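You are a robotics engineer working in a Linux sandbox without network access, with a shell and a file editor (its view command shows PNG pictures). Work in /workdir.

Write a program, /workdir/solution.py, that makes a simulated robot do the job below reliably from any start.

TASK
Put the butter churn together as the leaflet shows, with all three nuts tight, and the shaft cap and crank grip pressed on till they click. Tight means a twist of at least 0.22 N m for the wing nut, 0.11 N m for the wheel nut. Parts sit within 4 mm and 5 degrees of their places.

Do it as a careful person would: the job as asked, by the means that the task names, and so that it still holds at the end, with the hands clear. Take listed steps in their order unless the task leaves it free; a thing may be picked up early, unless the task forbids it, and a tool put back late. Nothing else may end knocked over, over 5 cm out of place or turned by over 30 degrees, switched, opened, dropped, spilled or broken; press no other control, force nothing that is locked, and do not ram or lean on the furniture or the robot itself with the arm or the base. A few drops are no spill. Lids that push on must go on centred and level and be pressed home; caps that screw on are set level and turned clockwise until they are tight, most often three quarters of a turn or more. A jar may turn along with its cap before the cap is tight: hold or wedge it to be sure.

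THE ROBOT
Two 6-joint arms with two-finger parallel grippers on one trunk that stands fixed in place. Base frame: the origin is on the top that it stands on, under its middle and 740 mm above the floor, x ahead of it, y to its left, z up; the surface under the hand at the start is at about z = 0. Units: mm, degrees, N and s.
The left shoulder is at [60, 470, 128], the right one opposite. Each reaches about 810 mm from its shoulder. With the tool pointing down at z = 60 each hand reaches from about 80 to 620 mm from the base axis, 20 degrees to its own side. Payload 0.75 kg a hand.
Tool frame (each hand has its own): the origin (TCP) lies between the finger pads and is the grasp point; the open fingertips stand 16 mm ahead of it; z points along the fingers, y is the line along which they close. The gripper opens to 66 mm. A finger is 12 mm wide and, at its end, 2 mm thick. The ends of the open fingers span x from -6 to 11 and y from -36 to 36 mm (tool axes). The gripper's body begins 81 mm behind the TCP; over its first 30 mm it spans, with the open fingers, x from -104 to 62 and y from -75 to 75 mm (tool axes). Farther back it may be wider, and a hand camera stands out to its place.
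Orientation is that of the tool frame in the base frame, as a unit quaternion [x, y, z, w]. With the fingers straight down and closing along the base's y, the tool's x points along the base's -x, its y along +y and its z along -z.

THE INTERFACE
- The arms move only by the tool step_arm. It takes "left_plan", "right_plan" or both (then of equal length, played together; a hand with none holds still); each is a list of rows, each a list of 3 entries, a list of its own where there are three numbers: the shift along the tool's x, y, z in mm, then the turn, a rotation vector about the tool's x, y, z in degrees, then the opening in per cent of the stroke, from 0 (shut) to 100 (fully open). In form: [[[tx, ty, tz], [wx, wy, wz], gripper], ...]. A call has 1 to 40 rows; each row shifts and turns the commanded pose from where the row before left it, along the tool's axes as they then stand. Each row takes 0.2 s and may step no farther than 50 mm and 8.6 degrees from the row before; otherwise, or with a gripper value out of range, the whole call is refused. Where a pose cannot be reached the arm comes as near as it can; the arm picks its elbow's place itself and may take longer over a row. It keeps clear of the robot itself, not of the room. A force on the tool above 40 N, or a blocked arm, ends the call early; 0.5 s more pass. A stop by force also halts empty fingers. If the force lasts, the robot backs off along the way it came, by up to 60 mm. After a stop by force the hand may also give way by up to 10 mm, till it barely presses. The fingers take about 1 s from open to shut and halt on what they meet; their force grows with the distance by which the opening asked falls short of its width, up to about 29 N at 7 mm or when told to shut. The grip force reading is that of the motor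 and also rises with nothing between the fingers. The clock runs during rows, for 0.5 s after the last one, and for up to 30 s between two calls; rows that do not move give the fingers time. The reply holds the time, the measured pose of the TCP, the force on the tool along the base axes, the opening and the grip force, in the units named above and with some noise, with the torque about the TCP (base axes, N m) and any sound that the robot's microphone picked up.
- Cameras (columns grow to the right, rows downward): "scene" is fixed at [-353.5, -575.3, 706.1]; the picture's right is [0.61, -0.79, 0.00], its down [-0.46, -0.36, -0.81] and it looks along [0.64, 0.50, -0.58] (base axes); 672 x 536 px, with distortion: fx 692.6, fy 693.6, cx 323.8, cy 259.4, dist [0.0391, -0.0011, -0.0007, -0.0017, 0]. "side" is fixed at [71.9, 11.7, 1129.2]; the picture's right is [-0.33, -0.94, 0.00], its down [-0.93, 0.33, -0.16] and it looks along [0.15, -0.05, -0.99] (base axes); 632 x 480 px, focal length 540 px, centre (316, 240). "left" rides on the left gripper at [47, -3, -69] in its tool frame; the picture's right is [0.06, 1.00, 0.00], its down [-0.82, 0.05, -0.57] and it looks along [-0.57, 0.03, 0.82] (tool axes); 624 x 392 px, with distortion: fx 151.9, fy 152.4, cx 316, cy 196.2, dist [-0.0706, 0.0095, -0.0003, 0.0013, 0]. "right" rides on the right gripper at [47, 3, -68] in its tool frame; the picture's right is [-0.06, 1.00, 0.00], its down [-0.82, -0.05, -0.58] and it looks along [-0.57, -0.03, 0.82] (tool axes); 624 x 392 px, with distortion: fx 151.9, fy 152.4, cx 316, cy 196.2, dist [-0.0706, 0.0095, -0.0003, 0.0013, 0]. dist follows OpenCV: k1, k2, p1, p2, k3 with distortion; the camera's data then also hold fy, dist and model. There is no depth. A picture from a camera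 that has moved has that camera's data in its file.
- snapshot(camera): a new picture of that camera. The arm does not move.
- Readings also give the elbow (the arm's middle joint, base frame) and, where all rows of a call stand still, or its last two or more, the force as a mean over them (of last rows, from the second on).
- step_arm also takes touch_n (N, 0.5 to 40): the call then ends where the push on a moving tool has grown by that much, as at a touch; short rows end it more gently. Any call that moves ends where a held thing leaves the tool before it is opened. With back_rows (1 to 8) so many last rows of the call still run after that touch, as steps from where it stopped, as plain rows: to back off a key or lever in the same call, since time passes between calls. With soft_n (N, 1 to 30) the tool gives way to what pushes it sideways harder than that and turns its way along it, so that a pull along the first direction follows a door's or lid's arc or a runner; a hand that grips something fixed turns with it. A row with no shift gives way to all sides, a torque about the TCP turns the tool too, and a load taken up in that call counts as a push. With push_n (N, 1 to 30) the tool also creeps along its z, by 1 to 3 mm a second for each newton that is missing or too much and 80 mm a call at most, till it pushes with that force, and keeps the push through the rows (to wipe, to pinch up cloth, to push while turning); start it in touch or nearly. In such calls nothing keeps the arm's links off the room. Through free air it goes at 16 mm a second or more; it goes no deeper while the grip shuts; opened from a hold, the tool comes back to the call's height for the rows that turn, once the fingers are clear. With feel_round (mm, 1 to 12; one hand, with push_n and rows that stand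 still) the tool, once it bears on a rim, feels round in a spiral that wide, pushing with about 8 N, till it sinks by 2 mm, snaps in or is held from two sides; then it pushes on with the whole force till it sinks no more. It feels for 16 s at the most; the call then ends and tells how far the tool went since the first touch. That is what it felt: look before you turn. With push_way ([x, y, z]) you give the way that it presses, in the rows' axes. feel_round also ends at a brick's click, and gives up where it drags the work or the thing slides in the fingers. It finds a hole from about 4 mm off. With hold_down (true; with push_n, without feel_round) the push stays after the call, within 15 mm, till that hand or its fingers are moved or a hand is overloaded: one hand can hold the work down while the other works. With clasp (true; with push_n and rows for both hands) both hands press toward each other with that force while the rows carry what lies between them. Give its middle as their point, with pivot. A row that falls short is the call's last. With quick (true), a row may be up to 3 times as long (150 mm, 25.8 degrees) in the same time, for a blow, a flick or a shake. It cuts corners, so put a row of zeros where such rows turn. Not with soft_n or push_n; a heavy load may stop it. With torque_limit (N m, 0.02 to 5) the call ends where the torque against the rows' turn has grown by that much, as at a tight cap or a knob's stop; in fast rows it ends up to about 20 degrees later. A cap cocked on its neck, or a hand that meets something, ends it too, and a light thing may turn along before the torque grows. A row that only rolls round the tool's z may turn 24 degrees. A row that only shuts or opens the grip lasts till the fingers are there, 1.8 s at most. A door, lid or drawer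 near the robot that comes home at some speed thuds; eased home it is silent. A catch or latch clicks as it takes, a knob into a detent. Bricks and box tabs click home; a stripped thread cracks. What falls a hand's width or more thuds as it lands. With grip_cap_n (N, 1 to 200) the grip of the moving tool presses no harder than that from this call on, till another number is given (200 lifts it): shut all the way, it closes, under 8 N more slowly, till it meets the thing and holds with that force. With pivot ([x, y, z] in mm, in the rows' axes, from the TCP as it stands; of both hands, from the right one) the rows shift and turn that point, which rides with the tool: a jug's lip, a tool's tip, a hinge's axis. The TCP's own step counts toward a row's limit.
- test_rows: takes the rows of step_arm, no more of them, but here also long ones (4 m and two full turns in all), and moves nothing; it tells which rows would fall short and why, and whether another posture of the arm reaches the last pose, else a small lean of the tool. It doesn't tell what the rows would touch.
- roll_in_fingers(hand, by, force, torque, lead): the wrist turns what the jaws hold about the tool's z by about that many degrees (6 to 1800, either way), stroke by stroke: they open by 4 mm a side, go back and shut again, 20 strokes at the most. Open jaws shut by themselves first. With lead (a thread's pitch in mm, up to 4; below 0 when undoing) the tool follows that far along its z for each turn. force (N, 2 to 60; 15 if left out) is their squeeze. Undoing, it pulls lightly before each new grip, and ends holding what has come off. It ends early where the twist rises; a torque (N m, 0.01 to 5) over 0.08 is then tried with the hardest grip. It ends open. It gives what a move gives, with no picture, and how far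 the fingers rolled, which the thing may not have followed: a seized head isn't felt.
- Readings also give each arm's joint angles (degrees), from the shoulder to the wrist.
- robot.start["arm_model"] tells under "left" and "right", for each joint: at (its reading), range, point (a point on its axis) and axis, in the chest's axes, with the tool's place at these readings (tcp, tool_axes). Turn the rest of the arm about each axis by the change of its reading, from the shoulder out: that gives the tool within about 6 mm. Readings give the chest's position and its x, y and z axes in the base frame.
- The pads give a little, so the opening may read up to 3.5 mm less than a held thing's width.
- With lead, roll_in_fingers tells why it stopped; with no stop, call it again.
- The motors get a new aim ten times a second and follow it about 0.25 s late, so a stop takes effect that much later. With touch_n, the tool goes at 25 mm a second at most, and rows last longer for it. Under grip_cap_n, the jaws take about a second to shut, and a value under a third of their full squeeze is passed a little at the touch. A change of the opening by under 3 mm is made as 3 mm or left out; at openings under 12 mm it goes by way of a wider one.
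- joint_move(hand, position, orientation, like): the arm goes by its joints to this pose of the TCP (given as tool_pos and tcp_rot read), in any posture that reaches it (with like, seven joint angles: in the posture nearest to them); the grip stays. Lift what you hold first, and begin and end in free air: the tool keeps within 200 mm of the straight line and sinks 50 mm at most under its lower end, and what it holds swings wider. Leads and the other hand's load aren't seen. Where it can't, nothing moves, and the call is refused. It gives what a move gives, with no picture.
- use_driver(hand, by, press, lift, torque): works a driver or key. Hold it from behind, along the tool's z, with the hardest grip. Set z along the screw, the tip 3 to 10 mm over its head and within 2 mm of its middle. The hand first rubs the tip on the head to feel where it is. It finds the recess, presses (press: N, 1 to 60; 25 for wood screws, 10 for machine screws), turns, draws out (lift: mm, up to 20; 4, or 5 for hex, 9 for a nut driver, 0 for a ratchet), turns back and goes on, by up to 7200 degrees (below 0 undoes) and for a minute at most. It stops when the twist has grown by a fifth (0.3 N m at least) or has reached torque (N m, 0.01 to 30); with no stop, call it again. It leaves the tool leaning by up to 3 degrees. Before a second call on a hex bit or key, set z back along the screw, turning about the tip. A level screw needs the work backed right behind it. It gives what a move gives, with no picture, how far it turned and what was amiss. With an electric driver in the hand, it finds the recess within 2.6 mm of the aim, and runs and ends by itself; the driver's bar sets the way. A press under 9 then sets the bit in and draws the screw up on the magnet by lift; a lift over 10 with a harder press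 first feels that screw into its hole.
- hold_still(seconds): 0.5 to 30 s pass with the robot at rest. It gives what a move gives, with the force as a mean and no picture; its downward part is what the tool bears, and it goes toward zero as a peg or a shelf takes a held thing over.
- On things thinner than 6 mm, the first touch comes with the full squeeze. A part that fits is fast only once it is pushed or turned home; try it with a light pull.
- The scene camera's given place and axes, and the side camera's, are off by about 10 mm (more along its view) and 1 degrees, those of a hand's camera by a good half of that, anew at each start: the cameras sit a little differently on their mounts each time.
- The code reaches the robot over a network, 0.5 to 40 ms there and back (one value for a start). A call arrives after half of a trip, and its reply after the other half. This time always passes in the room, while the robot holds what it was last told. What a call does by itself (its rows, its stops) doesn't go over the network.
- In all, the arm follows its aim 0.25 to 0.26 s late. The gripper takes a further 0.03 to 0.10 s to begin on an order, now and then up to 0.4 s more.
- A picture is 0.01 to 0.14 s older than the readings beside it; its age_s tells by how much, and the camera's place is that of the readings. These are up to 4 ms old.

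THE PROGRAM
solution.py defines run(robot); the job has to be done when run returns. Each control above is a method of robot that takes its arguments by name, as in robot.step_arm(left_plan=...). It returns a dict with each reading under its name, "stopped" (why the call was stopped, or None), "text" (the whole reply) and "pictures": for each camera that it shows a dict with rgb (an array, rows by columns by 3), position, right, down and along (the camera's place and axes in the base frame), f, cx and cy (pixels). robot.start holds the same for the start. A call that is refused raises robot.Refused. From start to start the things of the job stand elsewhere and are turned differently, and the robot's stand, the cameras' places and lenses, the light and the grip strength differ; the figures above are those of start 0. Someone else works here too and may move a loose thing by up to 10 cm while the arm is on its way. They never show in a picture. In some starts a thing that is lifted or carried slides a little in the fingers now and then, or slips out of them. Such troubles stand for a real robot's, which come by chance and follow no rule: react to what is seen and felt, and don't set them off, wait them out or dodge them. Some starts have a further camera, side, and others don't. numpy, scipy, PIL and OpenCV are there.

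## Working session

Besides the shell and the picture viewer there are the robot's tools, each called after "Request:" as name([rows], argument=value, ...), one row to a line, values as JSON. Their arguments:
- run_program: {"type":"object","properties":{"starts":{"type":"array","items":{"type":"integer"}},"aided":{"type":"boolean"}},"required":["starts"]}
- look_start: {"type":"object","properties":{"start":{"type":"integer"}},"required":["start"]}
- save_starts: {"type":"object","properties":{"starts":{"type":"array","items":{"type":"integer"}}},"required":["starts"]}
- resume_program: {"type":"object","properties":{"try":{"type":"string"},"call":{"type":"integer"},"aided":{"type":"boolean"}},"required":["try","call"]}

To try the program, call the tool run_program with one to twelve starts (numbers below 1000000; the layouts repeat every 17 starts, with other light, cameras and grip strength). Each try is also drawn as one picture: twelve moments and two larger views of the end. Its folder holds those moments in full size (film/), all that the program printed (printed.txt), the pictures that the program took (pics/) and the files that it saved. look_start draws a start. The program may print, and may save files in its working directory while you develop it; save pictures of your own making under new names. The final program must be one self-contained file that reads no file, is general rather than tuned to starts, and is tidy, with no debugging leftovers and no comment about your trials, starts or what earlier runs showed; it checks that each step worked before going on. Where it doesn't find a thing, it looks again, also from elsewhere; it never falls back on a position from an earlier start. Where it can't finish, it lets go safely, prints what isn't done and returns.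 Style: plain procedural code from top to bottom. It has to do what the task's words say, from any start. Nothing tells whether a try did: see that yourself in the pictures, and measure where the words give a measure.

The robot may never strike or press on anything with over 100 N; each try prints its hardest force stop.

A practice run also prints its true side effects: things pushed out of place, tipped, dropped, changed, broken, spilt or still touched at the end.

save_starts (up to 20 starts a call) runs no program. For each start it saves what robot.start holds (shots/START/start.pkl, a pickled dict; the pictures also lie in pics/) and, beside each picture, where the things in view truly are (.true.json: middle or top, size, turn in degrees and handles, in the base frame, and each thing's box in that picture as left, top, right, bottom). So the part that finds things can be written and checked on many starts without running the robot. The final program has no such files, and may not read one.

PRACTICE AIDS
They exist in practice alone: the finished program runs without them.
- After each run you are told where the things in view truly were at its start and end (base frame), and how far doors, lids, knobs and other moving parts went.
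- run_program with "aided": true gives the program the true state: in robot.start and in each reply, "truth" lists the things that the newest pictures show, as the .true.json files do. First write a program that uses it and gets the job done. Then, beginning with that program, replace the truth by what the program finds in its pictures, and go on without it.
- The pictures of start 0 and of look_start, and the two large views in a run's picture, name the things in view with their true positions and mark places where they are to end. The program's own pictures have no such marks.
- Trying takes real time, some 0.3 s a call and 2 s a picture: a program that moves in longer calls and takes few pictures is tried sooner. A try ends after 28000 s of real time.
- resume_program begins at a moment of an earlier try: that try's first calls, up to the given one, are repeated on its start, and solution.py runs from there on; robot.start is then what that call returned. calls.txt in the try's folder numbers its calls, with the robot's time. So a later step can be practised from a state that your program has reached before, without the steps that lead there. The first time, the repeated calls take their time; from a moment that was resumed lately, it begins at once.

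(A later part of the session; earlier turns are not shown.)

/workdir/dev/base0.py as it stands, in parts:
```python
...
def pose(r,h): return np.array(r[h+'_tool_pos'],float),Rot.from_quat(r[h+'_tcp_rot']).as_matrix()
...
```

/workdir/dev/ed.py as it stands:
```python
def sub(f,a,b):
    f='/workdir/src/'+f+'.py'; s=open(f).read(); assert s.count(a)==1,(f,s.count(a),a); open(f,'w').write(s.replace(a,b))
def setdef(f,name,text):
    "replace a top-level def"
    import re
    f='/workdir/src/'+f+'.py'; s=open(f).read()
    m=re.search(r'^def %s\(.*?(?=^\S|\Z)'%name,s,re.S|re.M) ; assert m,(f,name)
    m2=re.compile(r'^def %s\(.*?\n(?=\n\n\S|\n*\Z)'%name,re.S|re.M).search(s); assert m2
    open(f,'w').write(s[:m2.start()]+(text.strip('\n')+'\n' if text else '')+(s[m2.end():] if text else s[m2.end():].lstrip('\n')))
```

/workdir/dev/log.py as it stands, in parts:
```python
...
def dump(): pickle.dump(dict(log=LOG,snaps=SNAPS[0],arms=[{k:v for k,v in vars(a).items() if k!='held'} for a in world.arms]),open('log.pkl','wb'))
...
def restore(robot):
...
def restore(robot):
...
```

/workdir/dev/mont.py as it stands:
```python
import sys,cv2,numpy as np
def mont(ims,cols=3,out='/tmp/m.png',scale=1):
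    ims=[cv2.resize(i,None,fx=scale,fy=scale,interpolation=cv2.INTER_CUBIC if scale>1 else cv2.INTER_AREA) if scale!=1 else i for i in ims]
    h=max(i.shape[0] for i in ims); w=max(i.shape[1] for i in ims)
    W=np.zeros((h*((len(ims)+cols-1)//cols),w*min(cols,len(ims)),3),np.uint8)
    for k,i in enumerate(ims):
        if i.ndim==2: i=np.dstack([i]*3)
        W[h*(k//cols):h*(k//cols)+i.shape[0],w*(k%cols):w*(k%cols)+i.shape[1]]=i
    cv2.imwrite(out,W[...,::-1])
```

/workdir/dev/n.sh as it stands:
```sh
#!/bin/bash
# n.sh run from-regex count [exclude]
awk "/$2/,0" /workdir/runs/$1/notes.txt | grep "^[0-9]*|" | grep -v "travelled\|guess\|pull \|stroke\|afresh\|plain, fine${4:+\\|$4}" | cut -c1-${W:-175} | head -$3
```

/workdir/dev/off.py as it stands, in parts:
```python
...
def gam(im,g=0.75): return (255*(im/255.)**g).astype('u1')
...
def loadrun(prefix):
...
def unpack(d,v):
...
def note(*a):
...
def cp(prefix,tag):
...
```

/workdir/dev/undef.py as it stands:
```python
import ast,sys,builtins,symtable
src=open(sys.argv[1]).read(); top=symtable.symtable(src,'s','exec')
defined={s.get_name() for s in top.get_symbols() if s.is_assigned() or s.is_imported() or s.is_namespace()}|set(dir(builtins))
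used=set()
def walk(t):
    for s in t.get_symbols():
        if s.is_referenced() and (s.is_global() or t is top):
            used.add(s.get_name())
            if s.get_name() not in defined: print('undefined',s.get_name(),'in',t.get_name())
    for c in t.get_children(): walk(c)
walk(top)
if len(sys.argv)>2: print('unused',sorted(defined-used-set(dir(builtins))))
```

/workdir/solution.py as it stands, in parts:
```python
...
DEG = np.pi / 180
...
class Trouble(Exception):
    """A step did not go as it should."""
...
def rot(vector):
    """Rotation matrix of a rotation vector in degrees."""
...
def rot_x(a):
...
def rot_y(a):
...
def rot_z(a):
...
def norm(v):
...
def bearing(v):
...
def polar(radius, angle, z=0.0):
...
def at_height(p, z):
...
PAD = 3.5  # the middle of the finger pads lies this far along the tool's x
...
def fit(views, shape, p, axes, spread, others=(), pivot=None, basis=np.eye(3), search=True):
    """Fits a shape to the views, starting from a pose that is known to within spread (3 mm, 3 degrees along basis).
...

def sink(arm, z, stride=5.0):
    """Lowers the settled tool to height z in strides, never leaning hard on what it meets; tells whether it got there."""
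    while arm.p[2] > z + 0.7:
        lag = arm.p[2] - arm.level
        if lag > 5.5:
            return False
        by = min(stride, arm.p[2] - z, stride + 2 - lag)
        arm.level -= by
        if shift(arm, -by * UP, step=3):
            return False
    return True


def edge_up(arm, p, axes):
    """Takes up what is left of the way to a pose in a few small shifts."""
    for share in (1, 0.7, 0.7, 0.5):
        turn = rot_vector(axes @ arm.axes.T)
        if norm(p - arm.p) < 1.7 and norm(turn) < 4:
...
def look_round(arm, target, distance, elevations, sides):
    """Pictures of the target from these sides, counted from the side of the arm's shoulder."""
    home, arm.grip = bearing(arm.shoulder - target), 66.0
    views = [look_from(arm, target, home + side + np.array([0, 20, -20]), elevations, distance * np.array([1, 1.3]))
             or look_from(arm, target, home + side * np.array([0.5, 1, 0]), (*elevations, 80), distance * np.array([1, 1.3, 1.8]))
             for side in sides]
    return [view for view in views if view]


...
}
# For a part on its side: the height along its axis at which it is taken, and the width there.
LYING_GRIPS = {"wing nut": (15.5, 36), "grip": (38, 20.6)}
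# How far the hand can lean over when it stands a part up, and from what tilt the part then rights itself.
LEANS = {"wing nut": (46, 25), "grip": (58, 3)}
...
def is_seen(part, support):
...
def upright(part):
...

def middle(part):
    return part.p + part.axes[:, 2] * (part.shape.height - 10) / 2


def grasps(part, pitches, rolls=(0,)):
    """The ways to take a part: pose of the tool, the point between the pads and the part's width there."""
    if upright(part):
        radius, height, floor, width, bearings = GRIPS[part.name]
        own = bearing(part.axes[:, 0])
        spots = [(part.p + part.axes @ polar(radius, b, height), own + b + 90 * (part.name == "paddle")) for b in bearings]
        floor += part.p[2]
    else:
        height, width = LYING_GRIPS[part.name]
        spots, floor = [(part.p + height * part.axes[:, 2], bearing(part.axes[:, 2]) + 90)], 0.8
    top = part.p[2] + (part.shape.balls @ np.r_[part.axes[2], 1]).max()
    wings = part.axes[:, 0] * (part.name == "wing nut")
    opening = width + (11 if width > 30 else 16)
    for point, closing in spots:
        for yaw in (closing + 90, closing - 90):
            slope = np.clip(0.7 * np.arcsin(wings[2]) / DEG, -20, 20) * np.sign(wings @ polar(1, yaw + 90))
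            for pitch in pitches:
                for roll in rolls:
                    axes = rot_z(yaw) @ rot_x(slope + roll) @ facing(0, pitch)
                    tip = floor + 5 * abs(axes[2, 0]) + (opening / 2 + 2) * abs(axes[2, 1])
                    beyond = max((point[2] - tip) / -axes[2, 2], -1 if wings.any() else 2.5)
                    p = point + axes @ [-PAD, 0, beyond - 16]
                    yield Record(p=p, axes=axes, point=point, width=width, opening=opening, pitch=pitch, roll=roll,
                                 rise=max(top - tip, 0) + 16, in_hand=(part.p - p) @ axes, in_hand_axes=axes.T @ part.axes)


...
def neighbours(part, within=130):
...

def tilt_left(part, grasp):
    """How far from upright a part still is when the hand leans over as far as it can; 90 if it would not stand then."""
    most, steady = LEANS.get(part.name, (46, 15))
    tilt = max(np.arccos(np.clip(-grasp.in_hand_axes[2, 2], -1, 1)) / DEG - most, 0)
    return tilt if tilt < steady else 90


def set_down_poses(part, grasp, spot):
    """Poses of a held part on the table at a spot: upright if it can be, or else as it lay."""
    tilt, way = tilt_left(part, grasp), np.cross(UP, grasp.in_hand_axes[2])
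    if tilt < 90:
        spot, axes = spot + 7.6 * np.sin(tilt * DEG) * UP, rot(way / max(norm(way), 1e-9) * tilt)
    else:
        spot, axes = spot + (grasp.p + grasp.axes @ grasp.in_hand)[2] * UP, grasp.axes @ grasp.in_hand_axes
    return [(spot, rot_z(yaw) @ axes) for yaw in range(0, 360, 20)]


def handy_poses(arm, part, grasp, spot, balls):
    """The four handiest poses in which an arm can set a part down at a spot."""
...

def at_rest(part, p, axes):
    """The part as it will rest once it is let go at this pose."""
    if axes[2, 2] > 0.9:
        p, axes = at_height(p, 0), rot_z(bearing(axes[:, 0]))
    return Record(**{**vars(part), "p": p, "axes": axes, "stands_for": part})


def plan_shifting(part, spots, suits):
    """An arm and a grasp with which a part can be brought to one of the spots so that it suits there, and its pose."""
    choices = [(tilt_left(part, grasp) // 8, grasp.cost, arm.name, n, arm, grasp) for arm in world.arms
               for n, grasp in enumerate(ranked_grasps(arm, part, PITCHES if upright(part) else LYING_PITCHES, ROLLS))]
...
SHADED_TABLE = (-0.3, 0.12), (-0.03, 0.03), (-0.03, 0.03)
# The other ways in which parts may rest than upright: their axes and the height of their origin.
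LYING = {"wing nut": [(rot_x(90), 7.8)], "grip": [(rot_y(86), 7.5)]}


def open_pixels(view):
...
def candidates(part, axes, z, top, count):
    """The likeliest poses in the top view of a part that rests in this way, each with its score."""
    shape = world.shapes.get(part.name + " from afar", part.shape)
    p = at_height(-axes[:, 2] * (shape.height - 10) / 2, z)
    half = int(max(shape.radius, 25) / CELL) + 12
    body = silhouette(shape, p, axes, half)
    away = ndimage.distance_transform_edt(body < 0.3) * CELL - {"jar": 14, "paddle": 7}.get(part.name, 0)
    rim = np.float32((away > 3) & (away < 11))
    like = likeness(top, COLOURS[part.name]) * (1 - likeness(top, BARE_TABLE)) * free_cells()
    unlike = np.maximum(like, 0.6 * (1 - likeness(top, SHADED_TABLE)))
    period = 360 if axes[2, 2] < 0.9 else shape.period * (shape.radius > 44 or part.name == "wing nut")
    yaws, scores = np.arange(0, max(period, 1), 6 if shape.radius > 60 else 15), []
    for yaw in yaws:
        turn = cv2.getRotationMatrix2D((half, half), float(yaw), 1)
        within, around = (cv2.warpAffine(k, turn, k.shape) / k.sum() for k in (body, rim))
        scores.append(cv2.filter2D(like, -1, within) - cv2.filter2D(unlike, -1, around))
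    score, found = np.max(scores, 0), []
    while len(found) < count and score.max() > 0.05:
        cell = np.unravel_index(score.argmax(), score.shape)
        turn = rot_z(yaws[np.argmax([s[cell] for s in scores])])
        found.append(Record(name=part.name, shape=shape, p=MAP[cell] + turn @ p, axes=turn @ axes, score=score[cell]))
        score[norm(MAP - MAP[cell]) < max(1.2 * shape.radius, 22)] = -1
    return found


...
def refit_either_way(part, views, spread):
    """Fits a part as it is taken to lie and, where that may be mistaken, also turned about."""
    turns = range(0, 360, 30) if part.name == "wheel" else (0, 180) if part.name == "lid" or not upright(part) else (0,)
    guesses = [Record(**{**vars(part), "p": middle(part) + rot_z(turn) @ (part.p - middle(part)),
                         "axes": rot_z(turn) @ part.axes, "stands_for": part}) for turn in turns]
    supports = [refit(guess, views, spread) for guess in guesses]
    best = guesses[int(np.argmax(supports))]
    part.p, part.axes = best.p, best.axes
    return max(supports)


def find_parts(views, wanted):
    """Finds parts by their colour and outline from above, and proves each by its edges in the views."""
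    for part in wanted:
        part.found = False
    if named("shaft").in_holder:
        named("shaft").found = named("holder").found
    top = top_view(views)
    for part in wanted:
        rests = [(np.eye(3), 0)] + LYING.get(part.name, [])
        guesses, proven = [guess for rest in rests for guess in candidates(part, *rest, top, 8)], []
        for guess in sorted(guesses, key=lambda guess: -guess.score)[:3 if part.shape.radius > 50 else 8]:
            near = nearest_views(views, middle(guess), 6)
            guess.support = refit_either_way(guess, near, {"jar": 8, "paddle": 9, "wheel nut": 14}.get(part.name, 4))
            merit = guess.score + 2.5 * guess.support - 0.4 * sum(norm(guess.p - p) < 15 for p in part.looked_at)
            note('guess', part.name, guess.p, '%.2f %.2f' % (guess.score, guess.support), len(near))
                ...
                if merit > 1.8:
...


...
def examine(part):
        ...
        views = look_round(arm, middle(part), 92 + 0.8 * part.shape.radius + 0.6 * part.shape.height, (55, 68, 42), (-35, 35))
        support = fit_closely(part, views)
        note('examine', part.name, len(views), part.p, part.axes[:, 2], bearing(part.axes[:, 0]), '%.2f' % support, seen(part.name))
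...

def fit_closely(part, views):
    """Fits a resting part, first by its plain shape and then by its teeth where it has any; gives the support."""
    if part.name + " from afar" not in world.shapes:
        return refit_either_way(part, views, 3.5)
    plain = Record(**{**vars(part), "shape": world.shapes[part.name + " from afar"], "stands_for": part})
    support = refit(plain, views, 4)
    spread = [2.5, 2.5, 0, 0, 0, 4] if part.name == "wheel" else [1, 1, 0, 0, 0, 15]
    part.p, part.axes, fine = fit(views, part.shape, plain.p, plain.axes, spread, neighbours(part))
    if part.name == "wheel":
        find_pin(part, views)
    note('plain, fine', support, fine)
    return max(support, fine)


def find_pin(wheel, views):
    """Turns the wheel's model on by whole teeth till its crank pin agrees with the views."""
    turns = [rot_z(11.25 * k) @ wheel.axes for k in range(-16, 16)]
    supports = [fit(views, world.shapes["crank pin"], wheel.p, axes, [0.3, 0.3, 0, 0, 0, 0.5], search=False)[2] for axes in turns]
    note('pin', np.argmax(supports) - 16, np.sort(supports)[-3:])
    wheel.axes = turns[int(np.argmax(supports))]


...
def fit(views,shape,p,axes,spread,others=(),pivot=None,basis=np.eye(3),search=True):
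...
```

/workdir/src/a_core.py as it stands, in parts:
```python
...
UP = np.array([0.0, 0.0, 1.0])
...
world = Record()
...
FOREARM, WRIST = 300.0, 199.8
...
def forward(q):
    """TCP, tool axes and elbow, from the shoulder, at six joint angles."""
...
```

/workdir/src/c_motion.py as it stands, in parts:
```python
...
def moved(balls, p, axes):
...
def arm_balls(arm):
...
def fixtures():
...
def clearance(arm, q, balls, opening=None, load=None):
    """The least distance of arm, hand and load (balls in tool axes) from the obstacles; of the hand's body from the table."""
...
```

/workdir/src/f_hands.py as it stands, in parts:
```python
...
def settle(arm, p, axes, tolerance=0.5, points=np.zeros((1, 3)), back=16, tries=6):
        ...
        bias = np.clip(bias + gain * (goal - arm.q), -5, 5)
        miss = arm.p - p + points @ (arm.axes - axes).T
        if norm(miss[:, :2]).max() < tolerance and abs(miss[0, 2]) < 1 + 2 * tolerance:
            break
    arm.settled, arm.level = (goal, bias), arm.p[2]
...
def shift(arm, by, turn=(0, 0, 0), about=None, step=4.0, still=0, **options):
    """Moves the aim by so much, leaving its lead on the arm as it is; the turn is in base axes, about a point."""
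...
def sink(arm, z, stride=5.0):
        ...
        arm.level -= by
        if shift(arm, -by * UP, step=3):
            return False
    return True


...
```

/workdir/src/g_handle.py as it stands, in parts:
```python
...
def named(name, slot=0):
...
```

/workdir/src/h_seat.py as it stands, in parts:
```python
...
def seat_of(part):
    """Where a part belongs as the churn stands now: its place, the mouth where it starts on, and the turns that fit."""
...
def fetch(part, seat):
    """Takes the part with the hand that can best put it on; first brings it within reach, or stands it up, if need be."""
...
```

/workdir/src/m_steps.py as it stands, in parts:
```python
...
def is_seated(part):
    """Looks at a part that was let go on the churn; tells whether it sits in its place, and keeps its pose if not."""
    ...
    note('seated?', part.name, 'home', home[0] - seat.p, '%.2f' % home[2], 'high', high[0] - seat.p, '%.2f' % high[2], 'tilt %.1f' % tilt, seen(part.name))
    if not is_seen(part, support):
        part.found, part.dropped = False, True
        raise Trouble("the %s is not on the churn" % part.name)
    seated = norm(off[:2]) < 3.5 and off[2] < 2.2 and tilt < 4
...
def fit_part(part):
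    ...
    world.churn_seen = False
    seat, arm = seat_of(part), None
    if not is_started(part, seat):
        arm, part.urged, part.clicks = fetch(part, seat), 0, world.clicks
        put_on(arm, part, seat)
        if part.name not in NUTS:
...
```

```bash
cd /workdir; W=190 dev/n.sh 042_start40 "=====" 80
```

```text
308|0 ===== 7 the lid clock 590 cpu 1
315|2 examine lid 2 [ 301.38 -159.45    0.  ] [0. 0. 1.] -89.27 0.77 <at(304,-165) z0.0 y-90.0 t0>
319|3 hover lid left 30 0.72
326|4 at grasp [-13.49  -0.17 -23.69] 0.71
328|4 TROUBLE the fingers do not get round the lid
334|7 churn base 3 [ 0.02 -0.79  0.  ] 0.02 0.41
334|7 shaft [-0.44 -1.41 17.  ] [0. 0. 1.] -15.59 0.32 <rel(2,0) z17.0 y-107.0 t0>
339|9 examine lid 2 [ 301.55 -159.7     0.  ] [0. 0. 1.] -89.28 0.77 <at(304,-165) z0.0 y-90.0 t0>
343|10 hover lid left 30 0.71
349|11 at grasp [-15.41  -1.79 -26.26] 0.69
351|11 TROUBLE the fingers do not get round the lid
358|14 churn base 3 [0.21 0.45 0.  ] -0.08 0.40
358|14 shaft [-0.58 -1.35 17.  ] [0. 0. 1.] -15.41 0.38 <rel(2,0) z17.0 y-107.0 t0>
363|16 examine lid 2 [ 301.67 -159.85    0.  ] [0. 0. 1.] -89.28 0.76 <at(304,-165) z0.0 y-90.0 t0>
367|17 hover lid left 30 0.73
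378|18 at grasp [-1.18 -2.28  0.92] 0.70
379|18 shut 21.6 24
380|19 hold lid [-0.46  0.75 -0.07] [0.64 0.09 1.5 ] 0.69
382|20 in place lid 0.36 143 <rel(225,49) z13.0 y-96.0 t1>
382|20   near, far 118.28 118.39
382|20 hold lid [ 0.42  0.04 -0.24] [ 2.11 -0.12  3.9 ] 0.72
382|20 stayed? 20.51 118.28
386|21 in place lid 0.88 149 <rel(2,4) z182.0 y-95.0 t0>
392|21 gauge [0.16 0.25 0.  ] miss [-1.28 -0.63  0.11] <rel(2,4) z182.0 y-95.0 t0>
395|21 entered [-0.34 -0.26 -7.42] [ 0.8 -1.4  0.6]
400|22 in place lid 0.84 149 <rel(-1,4) z152.0 y-95.0 t0>
403|22 gauge [-0.28 -0.3   0.  ] miss [-0.26  0.13  0.83 -0.45  0.14  0.82 -0.13  0.12  0.83] <rel(-1,4) z152.0 y-95.0 t0>
406|22 entered [-0.08 -0.7  -6.93] [ 0.6 -0.9  1.1]
412|22 down [ 0.31 -1.47 -0.15] [-2.1  4.7 12.3]
422|25 churn base 3 [-0.22  0.11  0.  ] 0.29 0.33
422|25 shaft [-0.61 -1.26 17.  ] [0.01 0.   1.  ] -15.37 0.24 <rel(2,0) z17.0 y-107.0 t0>
422|25 seated? lid home [ 0.44 -0.79  0.41] 0.58 high [ 0.42 -0.77  0.45] 0.58 tilt 0.4 <rel(1,4) z125.0 y-96.0 t0>
422|25 [cp s8 call 422 clock 788 real 307]
```

```bash
cd /workdir; cat > /tmp/e5.py <<'EOF'
exec(open('/workdir/dev/ed.py').read())
sub('f_hands','''        if shift(arm, -by * UP, step=3):
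            return False
''','''        if shift(arm, -by * UP, step=3):
            return False
        note('    sink', by, arm.p[2] - arm.level, arm.p, arm.aim - arm.q, arm.q[2], arm.force)
''')
sub('f_hands','''        miss = arm.p - p + points @ (arm.axes - axes).T
''','''        miss = arm.p - p + points @ (arm.axes - axes).T
        note('    settle', miss[0], arm.q - goal, bias, goal[2])
''')
EOF
python3 /tmp/e5.py; cat > dev/m42.py <<'EOF'
def run(robot):
    restore(robot); world.setbacks=0
    try:
        for k in range(2):
            try: arm=fetch(named('lid'),seat_of(named('lid'))); break
            except Trouble as t: note(t)
    finally: dump()
EOF
./build.sh dev/m42.py 040_start40 s7
```

```text
resume 040_start40 call 308
```

Request:
resume_program(try="040_start40", call=308, aided=true)

```text
start 40: the program ran to its end; ended at 663 s after 39 calls; force stops 0; side effects: none; picture: runs/043_start40/film.png
truly, at the start (base frame, mm): churn base middle [280.0, 46.0, 74.0], turned -102.0 degrees; churn jar middle [217.0, 312.0, 56.0], turned -160.0 degrees; churn shaft middle [400.0, 230.0, 83.0], turned -90.0 degrees; churn paddle middle [524.0, 362.0, 15.0], turned 2.0 degrees; churn paddle middle [378.0, 546.0, 15.0], turned -142.0 degrees; seal ring middle [231.0, 497.0, 7.0], turned -160.0 degrees; churn lid middle [304.0, -165.0, 28.0], turned -90.0 degrees; small pinion middle [157.0, -138.0, 8.0], turned -92.0 degrees; spacer bush middle [421.0, -328.0, 6.0], turned -63.0 degrees; crank wheel middle [94.0, -300.0, 14.0], turned 32.0 degrees; cork stopper middle [143.0, 186.0, 13.0], turned 117.0 degrees; wing nut middle [97.0, 69.0, 8.0], turned -164.0 degrees; wing nut middle [340.0, -335.0, 8.0], turned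 39.0 degrees; shaft cap middle [444.0, 123.0, 8.0], turned 149.0 degrees; wheel nut middle [547.0, -219.0, 11.0], turned 82.0 degrees; crank grip middle [425.0, -1.0, 10.0], turned -159.0 degrees
truly, at the end (base frame, mm): churn base middle [273.0, 66.0, 74.0], turned -95.0 degrees; churn jar middle [273.0, 64.0, 66.0], turned 171.0 degrees; churn shaft middle [273.0, 64.0, 96.0], turned -107.0 degrees; churn paddle middle [274.0, 64.0, 62.0], turned -17.0 degrees; churn paddle middle [274.0, 65.0, 92.0], turned 73.0 degrees; seal ring middle [273.0, 65.0, 118.0], turned -146.0 degrees; churn lid middle [304.0, -165.0, 28.0], turned -90.0 degrees; small pinion middle [157.0, -138.0, 8.0], turned -92.0 degrees; spacer bush middle [421.0, -328.0, 6.0], turned -63.0 degrees; crank wheel middle [94.0, -300.0, 14.0], turned 32.0 degrees; cork stopper middle [143.0, 186.0, 13.0], turned 117.0 degrees; wing nut middle [97.0, 69.0, 8.0], turned -164.0 degrees; wing nut middle [340.0, -335.0, 8.0], turned 39.0 degrees; shaft cap middle [444.0, 123.0, 8.0], turned 149.0 degrees; wheel nut middle [547.0, -219.0, 11.0], turned 82.0 degrees; crank grip middle [70.0, 161.0, 10.0], turned -34.0 degrees
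```

```bash
cd /workdir; cut -c1-200 runs/043_start40/notes.txt
```

```text
315|2 examine lid 2 [ 301.68 -159.66    0.  ] [0. 0. 1.] -89.25 0.76 <at(304,-165) z0.0 y-90.0 t0>
319|3 hover lid left 30 0.71
320|3     settle [-1.27  0.49 -0.15] [-0.03 -0.54  1.09 -0.17 -0.71 -0.33] [ 0.03  0.48 -0.98  0.16  0.64  0.3 ] -51.14
321|3     settle [-0.04  0.76 -4.07] [-0.    0.87 -1.18 -0.02  1.23  0.1 ] [ 0.03 -0.04 -0.28  0.16 -0.1   0.24] -51.14
322|3     settle [ 0.66  0.39 -4.58] [ 0.09  0.27  0.27 -0.11 -0.31  0.26] [-0.02 -0.17 -0.41  0.22  0.06  0.1 ] -51.14
323|3     sink 10 2.08 [ 300.76 -157.67   74.8 ] [-0.25 -0.96 -0.53 -0.09  0.04 -0.2 ] -49.41 [ 2.3 -4.7  1.4]
324|3     sink 9.92 2.56 [ 299.89 -157.7    65.36] [-0.25 -0.83 -0.67  0.2   0.07 -0.54] -47.85 [ 3.  -4.5  2.1]
325|3     sink 9.44 6.97 [ 299.98 -158.77   60.33] [-0.22 -0.86  0.19  0.23 -0.58 -0.53] -47.51 [-0.4  1.5  1.7]
326|4 at grasp [-14.06  -1.   -22.17] 0.70
328|4 the fingers do not get round the lid
333|6 examine lid 2 [ 301.69 -159.69    0.  ] [0. 0. 1.] -89.26 0.76 <at(304,-165) z0.0 y-90.0 t0>
337|7 hover lid left 30 0.71
338|7     settle [ 1.29 -1.51  1.35] [ 0.08  0.64 -1.45 -0.1   0.7   0.19] [-0.09 -0.75  0.89  0.31 -0.57 -0.07] -51.35
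339|7     settle [-2.32  0.96 -5.27] [-0.16 -0.23  1.33  0.03 -0.76 -0.14] [ 0.01 -0.61  0.09  0.29 -0.12  0.01] -51.35
340|7     settle [ 0.69  0.44 -2.65] [ 0.01  0.1   0.29  0.24 -0.26  0.06] [ 0.01 -0.66 -0.05  0.17  0.01 -0.02] -51.35
341|7     sink 10 3.54 [ 300.58 -158.11   78.19] [-0.21 -2.3   0.21 -0.05 -0.39 -0.47] -49.95 [  5.8 -15.3   0.8]
342|7     sink 8.46 3.78 [ 300.21 -157.75   69.97] [-0.23 -2.04 -0.27  0.09 -0.1  -0.58] -48.2 [  6.4 -15.1   0.3]
343|7     sink 8.22 4.0 [ 299.47 -157.38   61.97] [-0.21 -1.9  -0.46  0.2  -0.12 -0.65] -46.91 [  5.9 -14.1  -0.8]
344|7     sink 8.0 9.42 [ 299.7  -158.32   59.39] [-0.23 -1.53 -0.29  0.32 -0.16 -0.85] -46.12 [ 3.2 -6.4  1.5]
345|8 at grasp [-13.01  -1.03 -21.68] 0.70
347|8 the fingers do not get round the lid
```

```bash
cd /workdir; ls runs/043_start40/film runs/043_start40/pics | tail -40; python3 - <<'EOF'
exec(open('/workdir/dev/off.py').read())
d=loadrun('043_start40'); cp('040_start40','s7')
e=[e for e in d['fits'] if e['call']==326][-1]; v=unpack(d,e['views'][-1]); print(v.p,v.axes,v.q)
arm=v.arm; print([(p.name,p.p) for p in world.parts])
for p in world.parts:
    b=moved(p.shape.balls,p.p,p.axes); print(p.name,round(clearance(arm,v.q,np.vstack([b,[[v.p[0],v.p[1],299,0]]]),40),1),end='; ')
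print(clearance(arm,v.q,fixtures(),40), world.arms[1].p, clearance(arm,v.q,arm_balls(world.arms[1]),40))
print(arm.shoulder+forward(v.q)[2], v.p-WRIST*v.axes[:,2])
cv2.imwrite('/tmp/m.png',cv2.resize(gam(v.rgb)[...,::-1],None,fx=1.6,fy=1.6))
EOF
```

```text
runs/043_start40/film:
00_590s.png
01_590s.png
02_622s.png
03_622s.png
04_622s.png
05_622s.png
06_656s.png
07_656s.png
08_656s.png
09_656s.png
10_663s.png
11_663s.png

runs/043_start40/pics:
351_left.json
351_left.png
356_right.json
356_right.png
358_right.json
358_right.png
362_left.json
362_left.png
370_left.json
370_left.png
375_right.json
375_right.png
377_right.json
377_right.png
381_left.json
381_left.png
390_left.json
390_left.png
[ 300.09 -158.31   60.34] [[-0.44  0.86  0.25]
 [ 0.74  0.51 -0.43]
 [-0.5  -0.   -0.86]] [-70.54  52.09 -47.11   3.49  52.52 -13.1 ]
[('base', array([271.36,  70.84,   0.  ])), ('lid', array([ 301.48, -160.21,    0.  ])), ('seal', array([270.66,  69.35, 111.  ])), ('wheel', array([  96.96, -297.83,    0.  ])), ('jar', array([270.85,  70.72,  10.  ])), ('paddle', array([271.87,  68.99,  47.  ])), ('paddle', array([271.66,  69.65,  77.  ])), ('holder', array([394.05, 238.38,   0.  ])), ('grip', array([ 62.06, 139.39,   7.5 ])), ('cork', array([139.65, 189.19,   0.  ])), ('pinion', array([ 158.34, -134.73,    0.  ])), ('wing nut', array([ 337.6 , -322.03,    7.79])), ('wing nut', array([98.17, 61.96,  7.8 ])), ('spacer', array([ 425.06, -321.79,    0.  ])), ('cap', array([440.99, 129.5 ,   0.  ])), ('wheel nut', array([ 549.49, -210.33,    0.  ])), ('shaft', array([271.12,  69.24,  17.  ]))]
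base 40.4; lid 17.6; seal 48.4; wheel 48.4; jar 48.4; paddle 48.4; paddle 48.4; holder 48.4; grip 48.4; cork 48.4; pinion 48.4; wing nut 48.4; wing nut 48.4; spacer 48.4; cap 48.4; wheel nut 48.4; shaft 48.4; 72.04193091128113 [ 305.86 -469.65  259.7 ] 72.04193091128113
[150.82 212.32 265.34] [249.46 -71.48 233.02]
```

View /tmp/m.png

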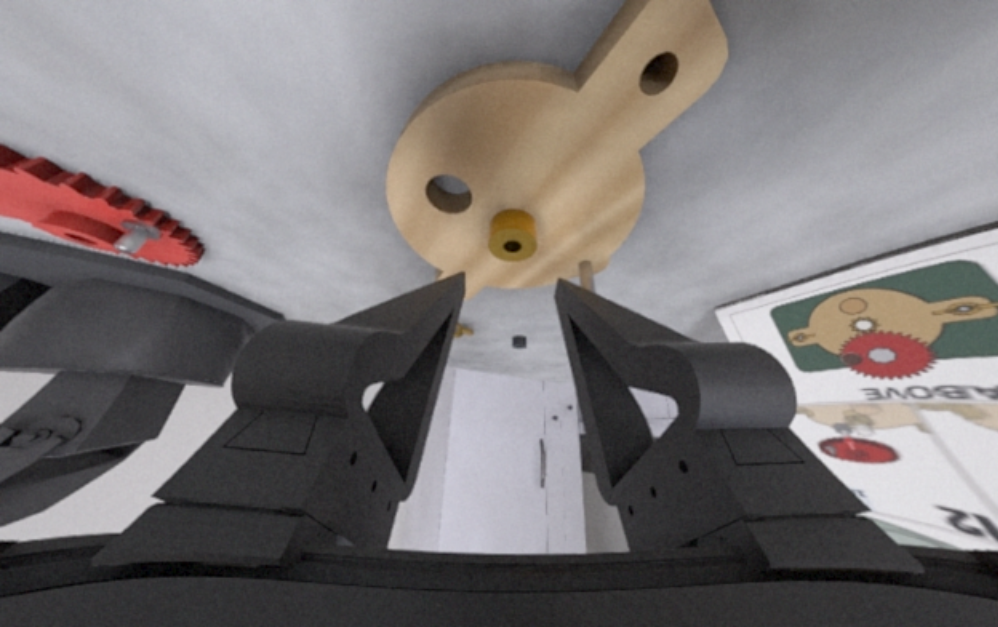

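```bash
cd /workdir; cat > /tmp/e5.py <<'EOF'
exec(open('/workdir/dev/ed.py').read())
setdef('f_hands','sink','''
def sink(arm, z, stride=5.0):
    """Lowers the settled tool to height z in strides, never leaning hard on what it meets; tells whether it got there."""
    while arm.p[2] > z + 0.7:
        before = arm.p[2]
        lag = before - arm.level
        if lag > 7.5:
            return False
        by = min(stride, before - z, stride + 4 - lag)
        arm.level -= by
        if shift(arm, -by * UP, step=3):
            return False
        note('    sink', by, arm.p[2] - arm.level, arm.p, arm.force)
        if before - arm.p[2] > 0.4 * stride:
            arm.level = max(arm.level, arm.p[2] - 4)
    return True
''')
sub('f_hands',"note('    settle', miss[0], arm.q - goal, bias, goal[2])","note('    settle', miss[0], arm.q - goal)")
EOF
python3 /tmp/e5.py; sed -i 's/travelled\\|guess/    sink\\|    settle\\|travelled\\|guess/' dev/n.sh; sed -i '1s/.*/STOP=99/' dev/m30.py; ./build.sh dev/m30.py; python3 dev/undef.py solution.py; cat dev/n.sh
```

```text
#!/bin/bash
# n.sh run from-regex count [exclude]
awk "/$2/,0" /workdir/runs/$1/notes.txt | grep "^[0-9]*|" | grep -v "    sink\|    settle\|travelled\|guess\|pull \|stroke\|afresh\|plain, fine${4:+\\|$4}" | cut -c1-${W:-175} | head -$3
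```

```bash
cd /workdir; cat > /tmp/e6.py <<'EOF'
exec(open('/workdir/dev/ed.py').read())
sub('g_handle','''# For a part on its side: the height along its axis at which it is taken, and the width there.
LYING_GRIPS = {"wing nut": (15.5, 36), "grip": (38, 20.6)}
''','''# For a part on its side or on its head: the height along its axis at which it is taken, and the width there.
LYING_GRIPS = {"wing nut": (15.5, 36), "grip": (38, 20.6), "cork": (17, 25.8), "cap": (8.5, 16), "spacer": (8, 18.8),
               "pinion": (7.5, 26.5), "wheel nut": (15, 23)}
# How a part lies on its side: its axes and the height of its origin.
LYING = {"wing nut": (rot_x(90), 7.8), "grip": (rot_y(86), 7.5), "cork": (rot_y(90), 12.9), "cap": (rot_y(90), 8),
         "spacer": (rot_y(90), 9.4), "pinion": (rot_y(90), 12.8), "wheel nut": (rot_y(90), 11.5)}
''')
sub('g_handle','''        height, width = LYING_GRIPS[part.name]
        spots, floor = [(part.p + height * part.axes[:, 2], bearing(part.axes[:, 2]) + 90)], 0.8
''','''        (height, width), floor = LYING_GRIPS[part.name], 0.8
        bearings = range(0, 180, 20) if on_head(part.axes) else [bearing(part.axes[:, 2]) + 90]
        spots = [(part.p + height * part.axes[:, 2], closing) for closing in bearings]
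''')
sub('g_handle','''                    p = point + axes @ [-PAD, 0, beyond - 16]
''','''                    beyond = beyond if upright(part) else min(beyond, 1.4 * height - 7)
                    p = point + axes @ [-PAD, 0, beyond - 16]
''')
sub('g_handle','''def middle(part):''','''def on_head(axes):
    return axes[2, 2] < -0.9


def middle(part):''')
setdef('g_handle','tilt_left','''
def tilt_left(part, grasp):
    """How far from upright a part still is when the hand leans over as far as it can; 90 if it would not stand then.

    For a part that stood on its head: how far from lying on its side."""
    most, steady = LEANS.get(part.name, (46, 15))
    tilt = np.arccos(np.clip(-grasp.in_hand_axes[2, 2], -1, 1)) / DEG - 90 * on_head(grasp.axes @ grasp.in_hand_axes)
    return max(tilt - most, 0) if tilt - most < steady else 90
''')
setdef('g_handle','set_down_poses','''
def set_down_poses(part, grasp, spot):
    """Poses of a held part on the table at a spot: upright or on its side if it can be, or else as it lay."""
    tilt, way, axes = tilt_left(part, grasp), np.cross(UP, grasp.in_hand_axes[2]), grasp.axes @ grasp.in_hand_axes
    way, z = way / max(norm(way), 1e-9), (grasp.p + grasp.axes @ grasp.in_hand)[2]
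    if tilt < 90 and on_head(axes):
        z, axes = LYING[part.name][1] + 20 * np.sin(tilt * DEG), rot(way * (90 + tilt))
    elif tilt < 90:
        z, axes = 7.6 * np.sin(tilt * DEG), rot(way * tilt)
    return [(spot + z * UP, rot_z(yaw) @ axes) for yaw in range(0, 360, 20)]
''')
setdef('g_handle','at_rest','''
def at_rest(part, p, axes):
    """The part as it will rest once it is let go at this pose."""
    if axes[2, 2] > 0.9:
        p, axes = at_height(p, 0), rot_z(bearing(axes[:, 0]))
    elif not on_head(axes) and part.name != "wing nut":
        lying, z = LYING[part.name]
        p, axes = at_height(p, z), rot_z(bearing(axes[:, 2]) - bearing(lying[:, 2])) @ lying
    return Record(**{**vars(part), "p": p, "axes": axes, "stands_for": part})
''')
sub('k_find','''# The other ways in which parts may rest than upright: their axes and the height of their origin.
LYING = {"wing nut": [(rot_x(90), 7.8)], "grip": [(rot_y(86), 7.5)]}

''','''

def rests(part):
    """The ways in which a part may rest: its axes and the height of its origin."""
    ways = [(np.eye(3), 0)]
    if part.name in ("wing nut", "grip") or part.dropped and part.name in LYING:
        ways.append(LYING[part.name])
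    if part.dropped and part.name in ("cork", "pinion", "wheel nut"):
        ways.append((rot_x(180), part.shape.height - 10))
    return ways

''')
sub('k_find','''        rests = [(np.eye(3), 0)] + LYING.get(part.name, [])
        guesses, proven = [guess for rest in rests for guess in candidates(part, *rest, top, 8)], []
''','''        guesses, proven = [guess for rest in rests(part) for guess in candidates(part, *rest, top, 8)], []
''')
sub('k_find','''    period = 360 if axes[2, 2] < 0.9 else''','''    period = 360 if abs(axes[2, 2]) < 0.9 else''')
setdef('k_find','fit_closely','''
def fit_closely(part, views):
    """Fits a resting part by its plain shape, in each way that it may have come to rest, then by its teeth if it has any."""
    plain = world.shapes.get(part.name + " from afar", world.shapes[part.name])
    guesses = [Record(**{**vars(part), "shape": plain, "stands_for": part})]
    for axes, z in rests(part) if part.dropped else ():
        for yaw in (0, 45, 90, 135) if abs(axes[2, 2]) < 0.9 else (bearing(part.axes[:, 0]),):
            p = at_height(middle(part) - rot_z(yaw) @ axes[:, 2] * (plain.height - 10) / 2, z)
            guesses.append(Record(**{**vars(guesses[0]), "p": p, "axes": rot_z(yaw) @ axes}))
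    supports = [refit_either_way(guess, views, 6 if part.dropped else 3.5) for guess in guesses]
    best, support = guesses[int(np.argmax(supports))], max(supports)
    part.p, part.axes, part.shape = best.p, best.axes, world.shapes[part.name] if upright(best) else plain
    if part.shape is not plain:
        spread = [2.5, 2.5, 0, 0, 0, 4] if part.name == "wheel" else [1, 1, 0, 0, 0, 15]
        part.p, part.axes, fine = fit(views, part.shape, part.p, part.axes, spread, neighbours(part))
        support = max(support, fine)
    if part.name == "wheel":
        find_pin(part, views)
    note('closely', np.array(supports), support)
    return support
''')
sub('k_find','''    turns = range(0, 360, 30) if part.name == "wheel" else (0, 180) if part.name == "lid" or not upright(part) else (0,)
''','''    turns = range(0, 360, 30) if part.name == "wheel" else (0, 180) if part.name == "lid" or abs(part.axes[2, 2]) < 0.9 else (0,)
''')
sub('m_steps','''    seat, arm = seat_of(part), None
''','''    seat, arm = seat_of(part), None
    if not part.found and norm((part.p - seat.p)[:2]) < 15:
        is_seated(part)
''')
sub('m_steps','''    if not is_seen(part, support):
        part.found, part.dropped = False, True
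''','''    part.found = is_seen(part, support)
    if not part.found:
        part.p, part.dropped = seat.p + polar(20, 0), True
''')
EOF
python3 /tmp/e6.py; ./build.sh dev/m30.py; python3 dev/undef.py solution.py; grep -n "def is_seated" -A32 src/m_steps.py | head -50
```

```text
60:def is_seated(part):
61-    """Looks at a part that was let go on the churn; tells whether it sits in its place, and keeps its pose if not."""
62-    let_go_at = part.p[2]
63-    views = look_at_churn(part)
64-    seat = seat_of(part)
65-    shape = world.shapes["wheel nut from afar"] if part.name == "wheel nut" else part.shape
66-    yaw, above = bearing(part.axes[:, 0]), max(let_go_at - seat.p[2], 6)
67-    turn = {"lid": 2, "wheel": 6, "paddle": 14, "pinion": 14, "shaft": 30, "wing nut": 45}.get(part.name, 0)
68-    others = neighbours(Record(p=seat.p, stands_for=part))
69-    home = fit(views, shape, seat.p, rot_z(yaw), [1.5, 1.5, 0.7, 1, 1, turn], others)
70-    high = fit(views, shape, seat.p + (above / 2 + 2) * UP, rot_z(yaw), [2, 2, above / 3, 4, 4, turn], others)
71-    part.p, part.axes, support = high if high[2] > home[2] + 0.04 else home
72-    off, tilt = part.p - seat.p, np.arccos(min(part.axes[2, 2], 1)) / DEG
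73-    note('seated?', part.name, 'home', home[0] - seat.p, '%.2f' % home[2], 'high', high[0] - seat.p, '%.2f' % high[2], 'tilt %.1f' % tilt, seen(part.name))
74-    part.found = is_seen(part, support)
75-    if not part.found:
76-        part.p, part.dropped = seat.p + polar(20, 0), True
77-        raise Trouble("the %s is not on the churn" % part.name)
78-    seated = norm(off[:2]) < 3.5 and off[2] < 2.2 and tilt < 4
79-    if seated:
80-        part.p = at_height(part.p, seat.p[2])
81-    if seated and part.name != "shaft":
82-        part.axes = rot_z(bearing(part.axes[:, 0]))
83-    if seated and part.name == "paddle":
84-        shaft = named("shaft")
85-        shaft.axes = rot_z(wrap(bearing(part.axes[:, 0]) - bearing(shaft.axes[:, 0]), 90)) @ shaft.axes
86-    return seated
87-
88-
89-def tighten(nut, arm=None):
90-    arm, world.churn_seen = arm or reach_for_nut(nut), False
91-    tight = screw(arm, nut, 360 * (nut.p[2] - nut.floor + 3) / THREADS[nut.name][0])
92-    leave_nut(arm, nut)
```

```bash
cd /workdir; cat > /tmp/e7.py <<'EOF'
exec(open('/workdir/dev/ed.py').read())
sub('m_steps','''        part.p, part.dropped = seat.p + polar(20, 0), True
        raise Trouble("the %s is not on the churn" % part.name)
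''','''        part.p, part.dropped = at_height(seat.p, let_go_at), True
        return False
''')
sub('f_hands','''    home, arm.grip = bearing(arm.shoulder - target), 66.0
''','''    home, arm.grip = bearing(arm.shoulder - target) + world.dice.uniform(-15, 15) * (world.setbacks > 0), 66.0
''')
EOF
python3 /tmp/e7.py; ./build.sh dev/m30.py; python3 dev/undef.py solution.py; du -sh runs; df -h /workdir | tail -1
```

```text
3.1G	runs
/dev/vda        252G  4.8G   77G   6% /
```

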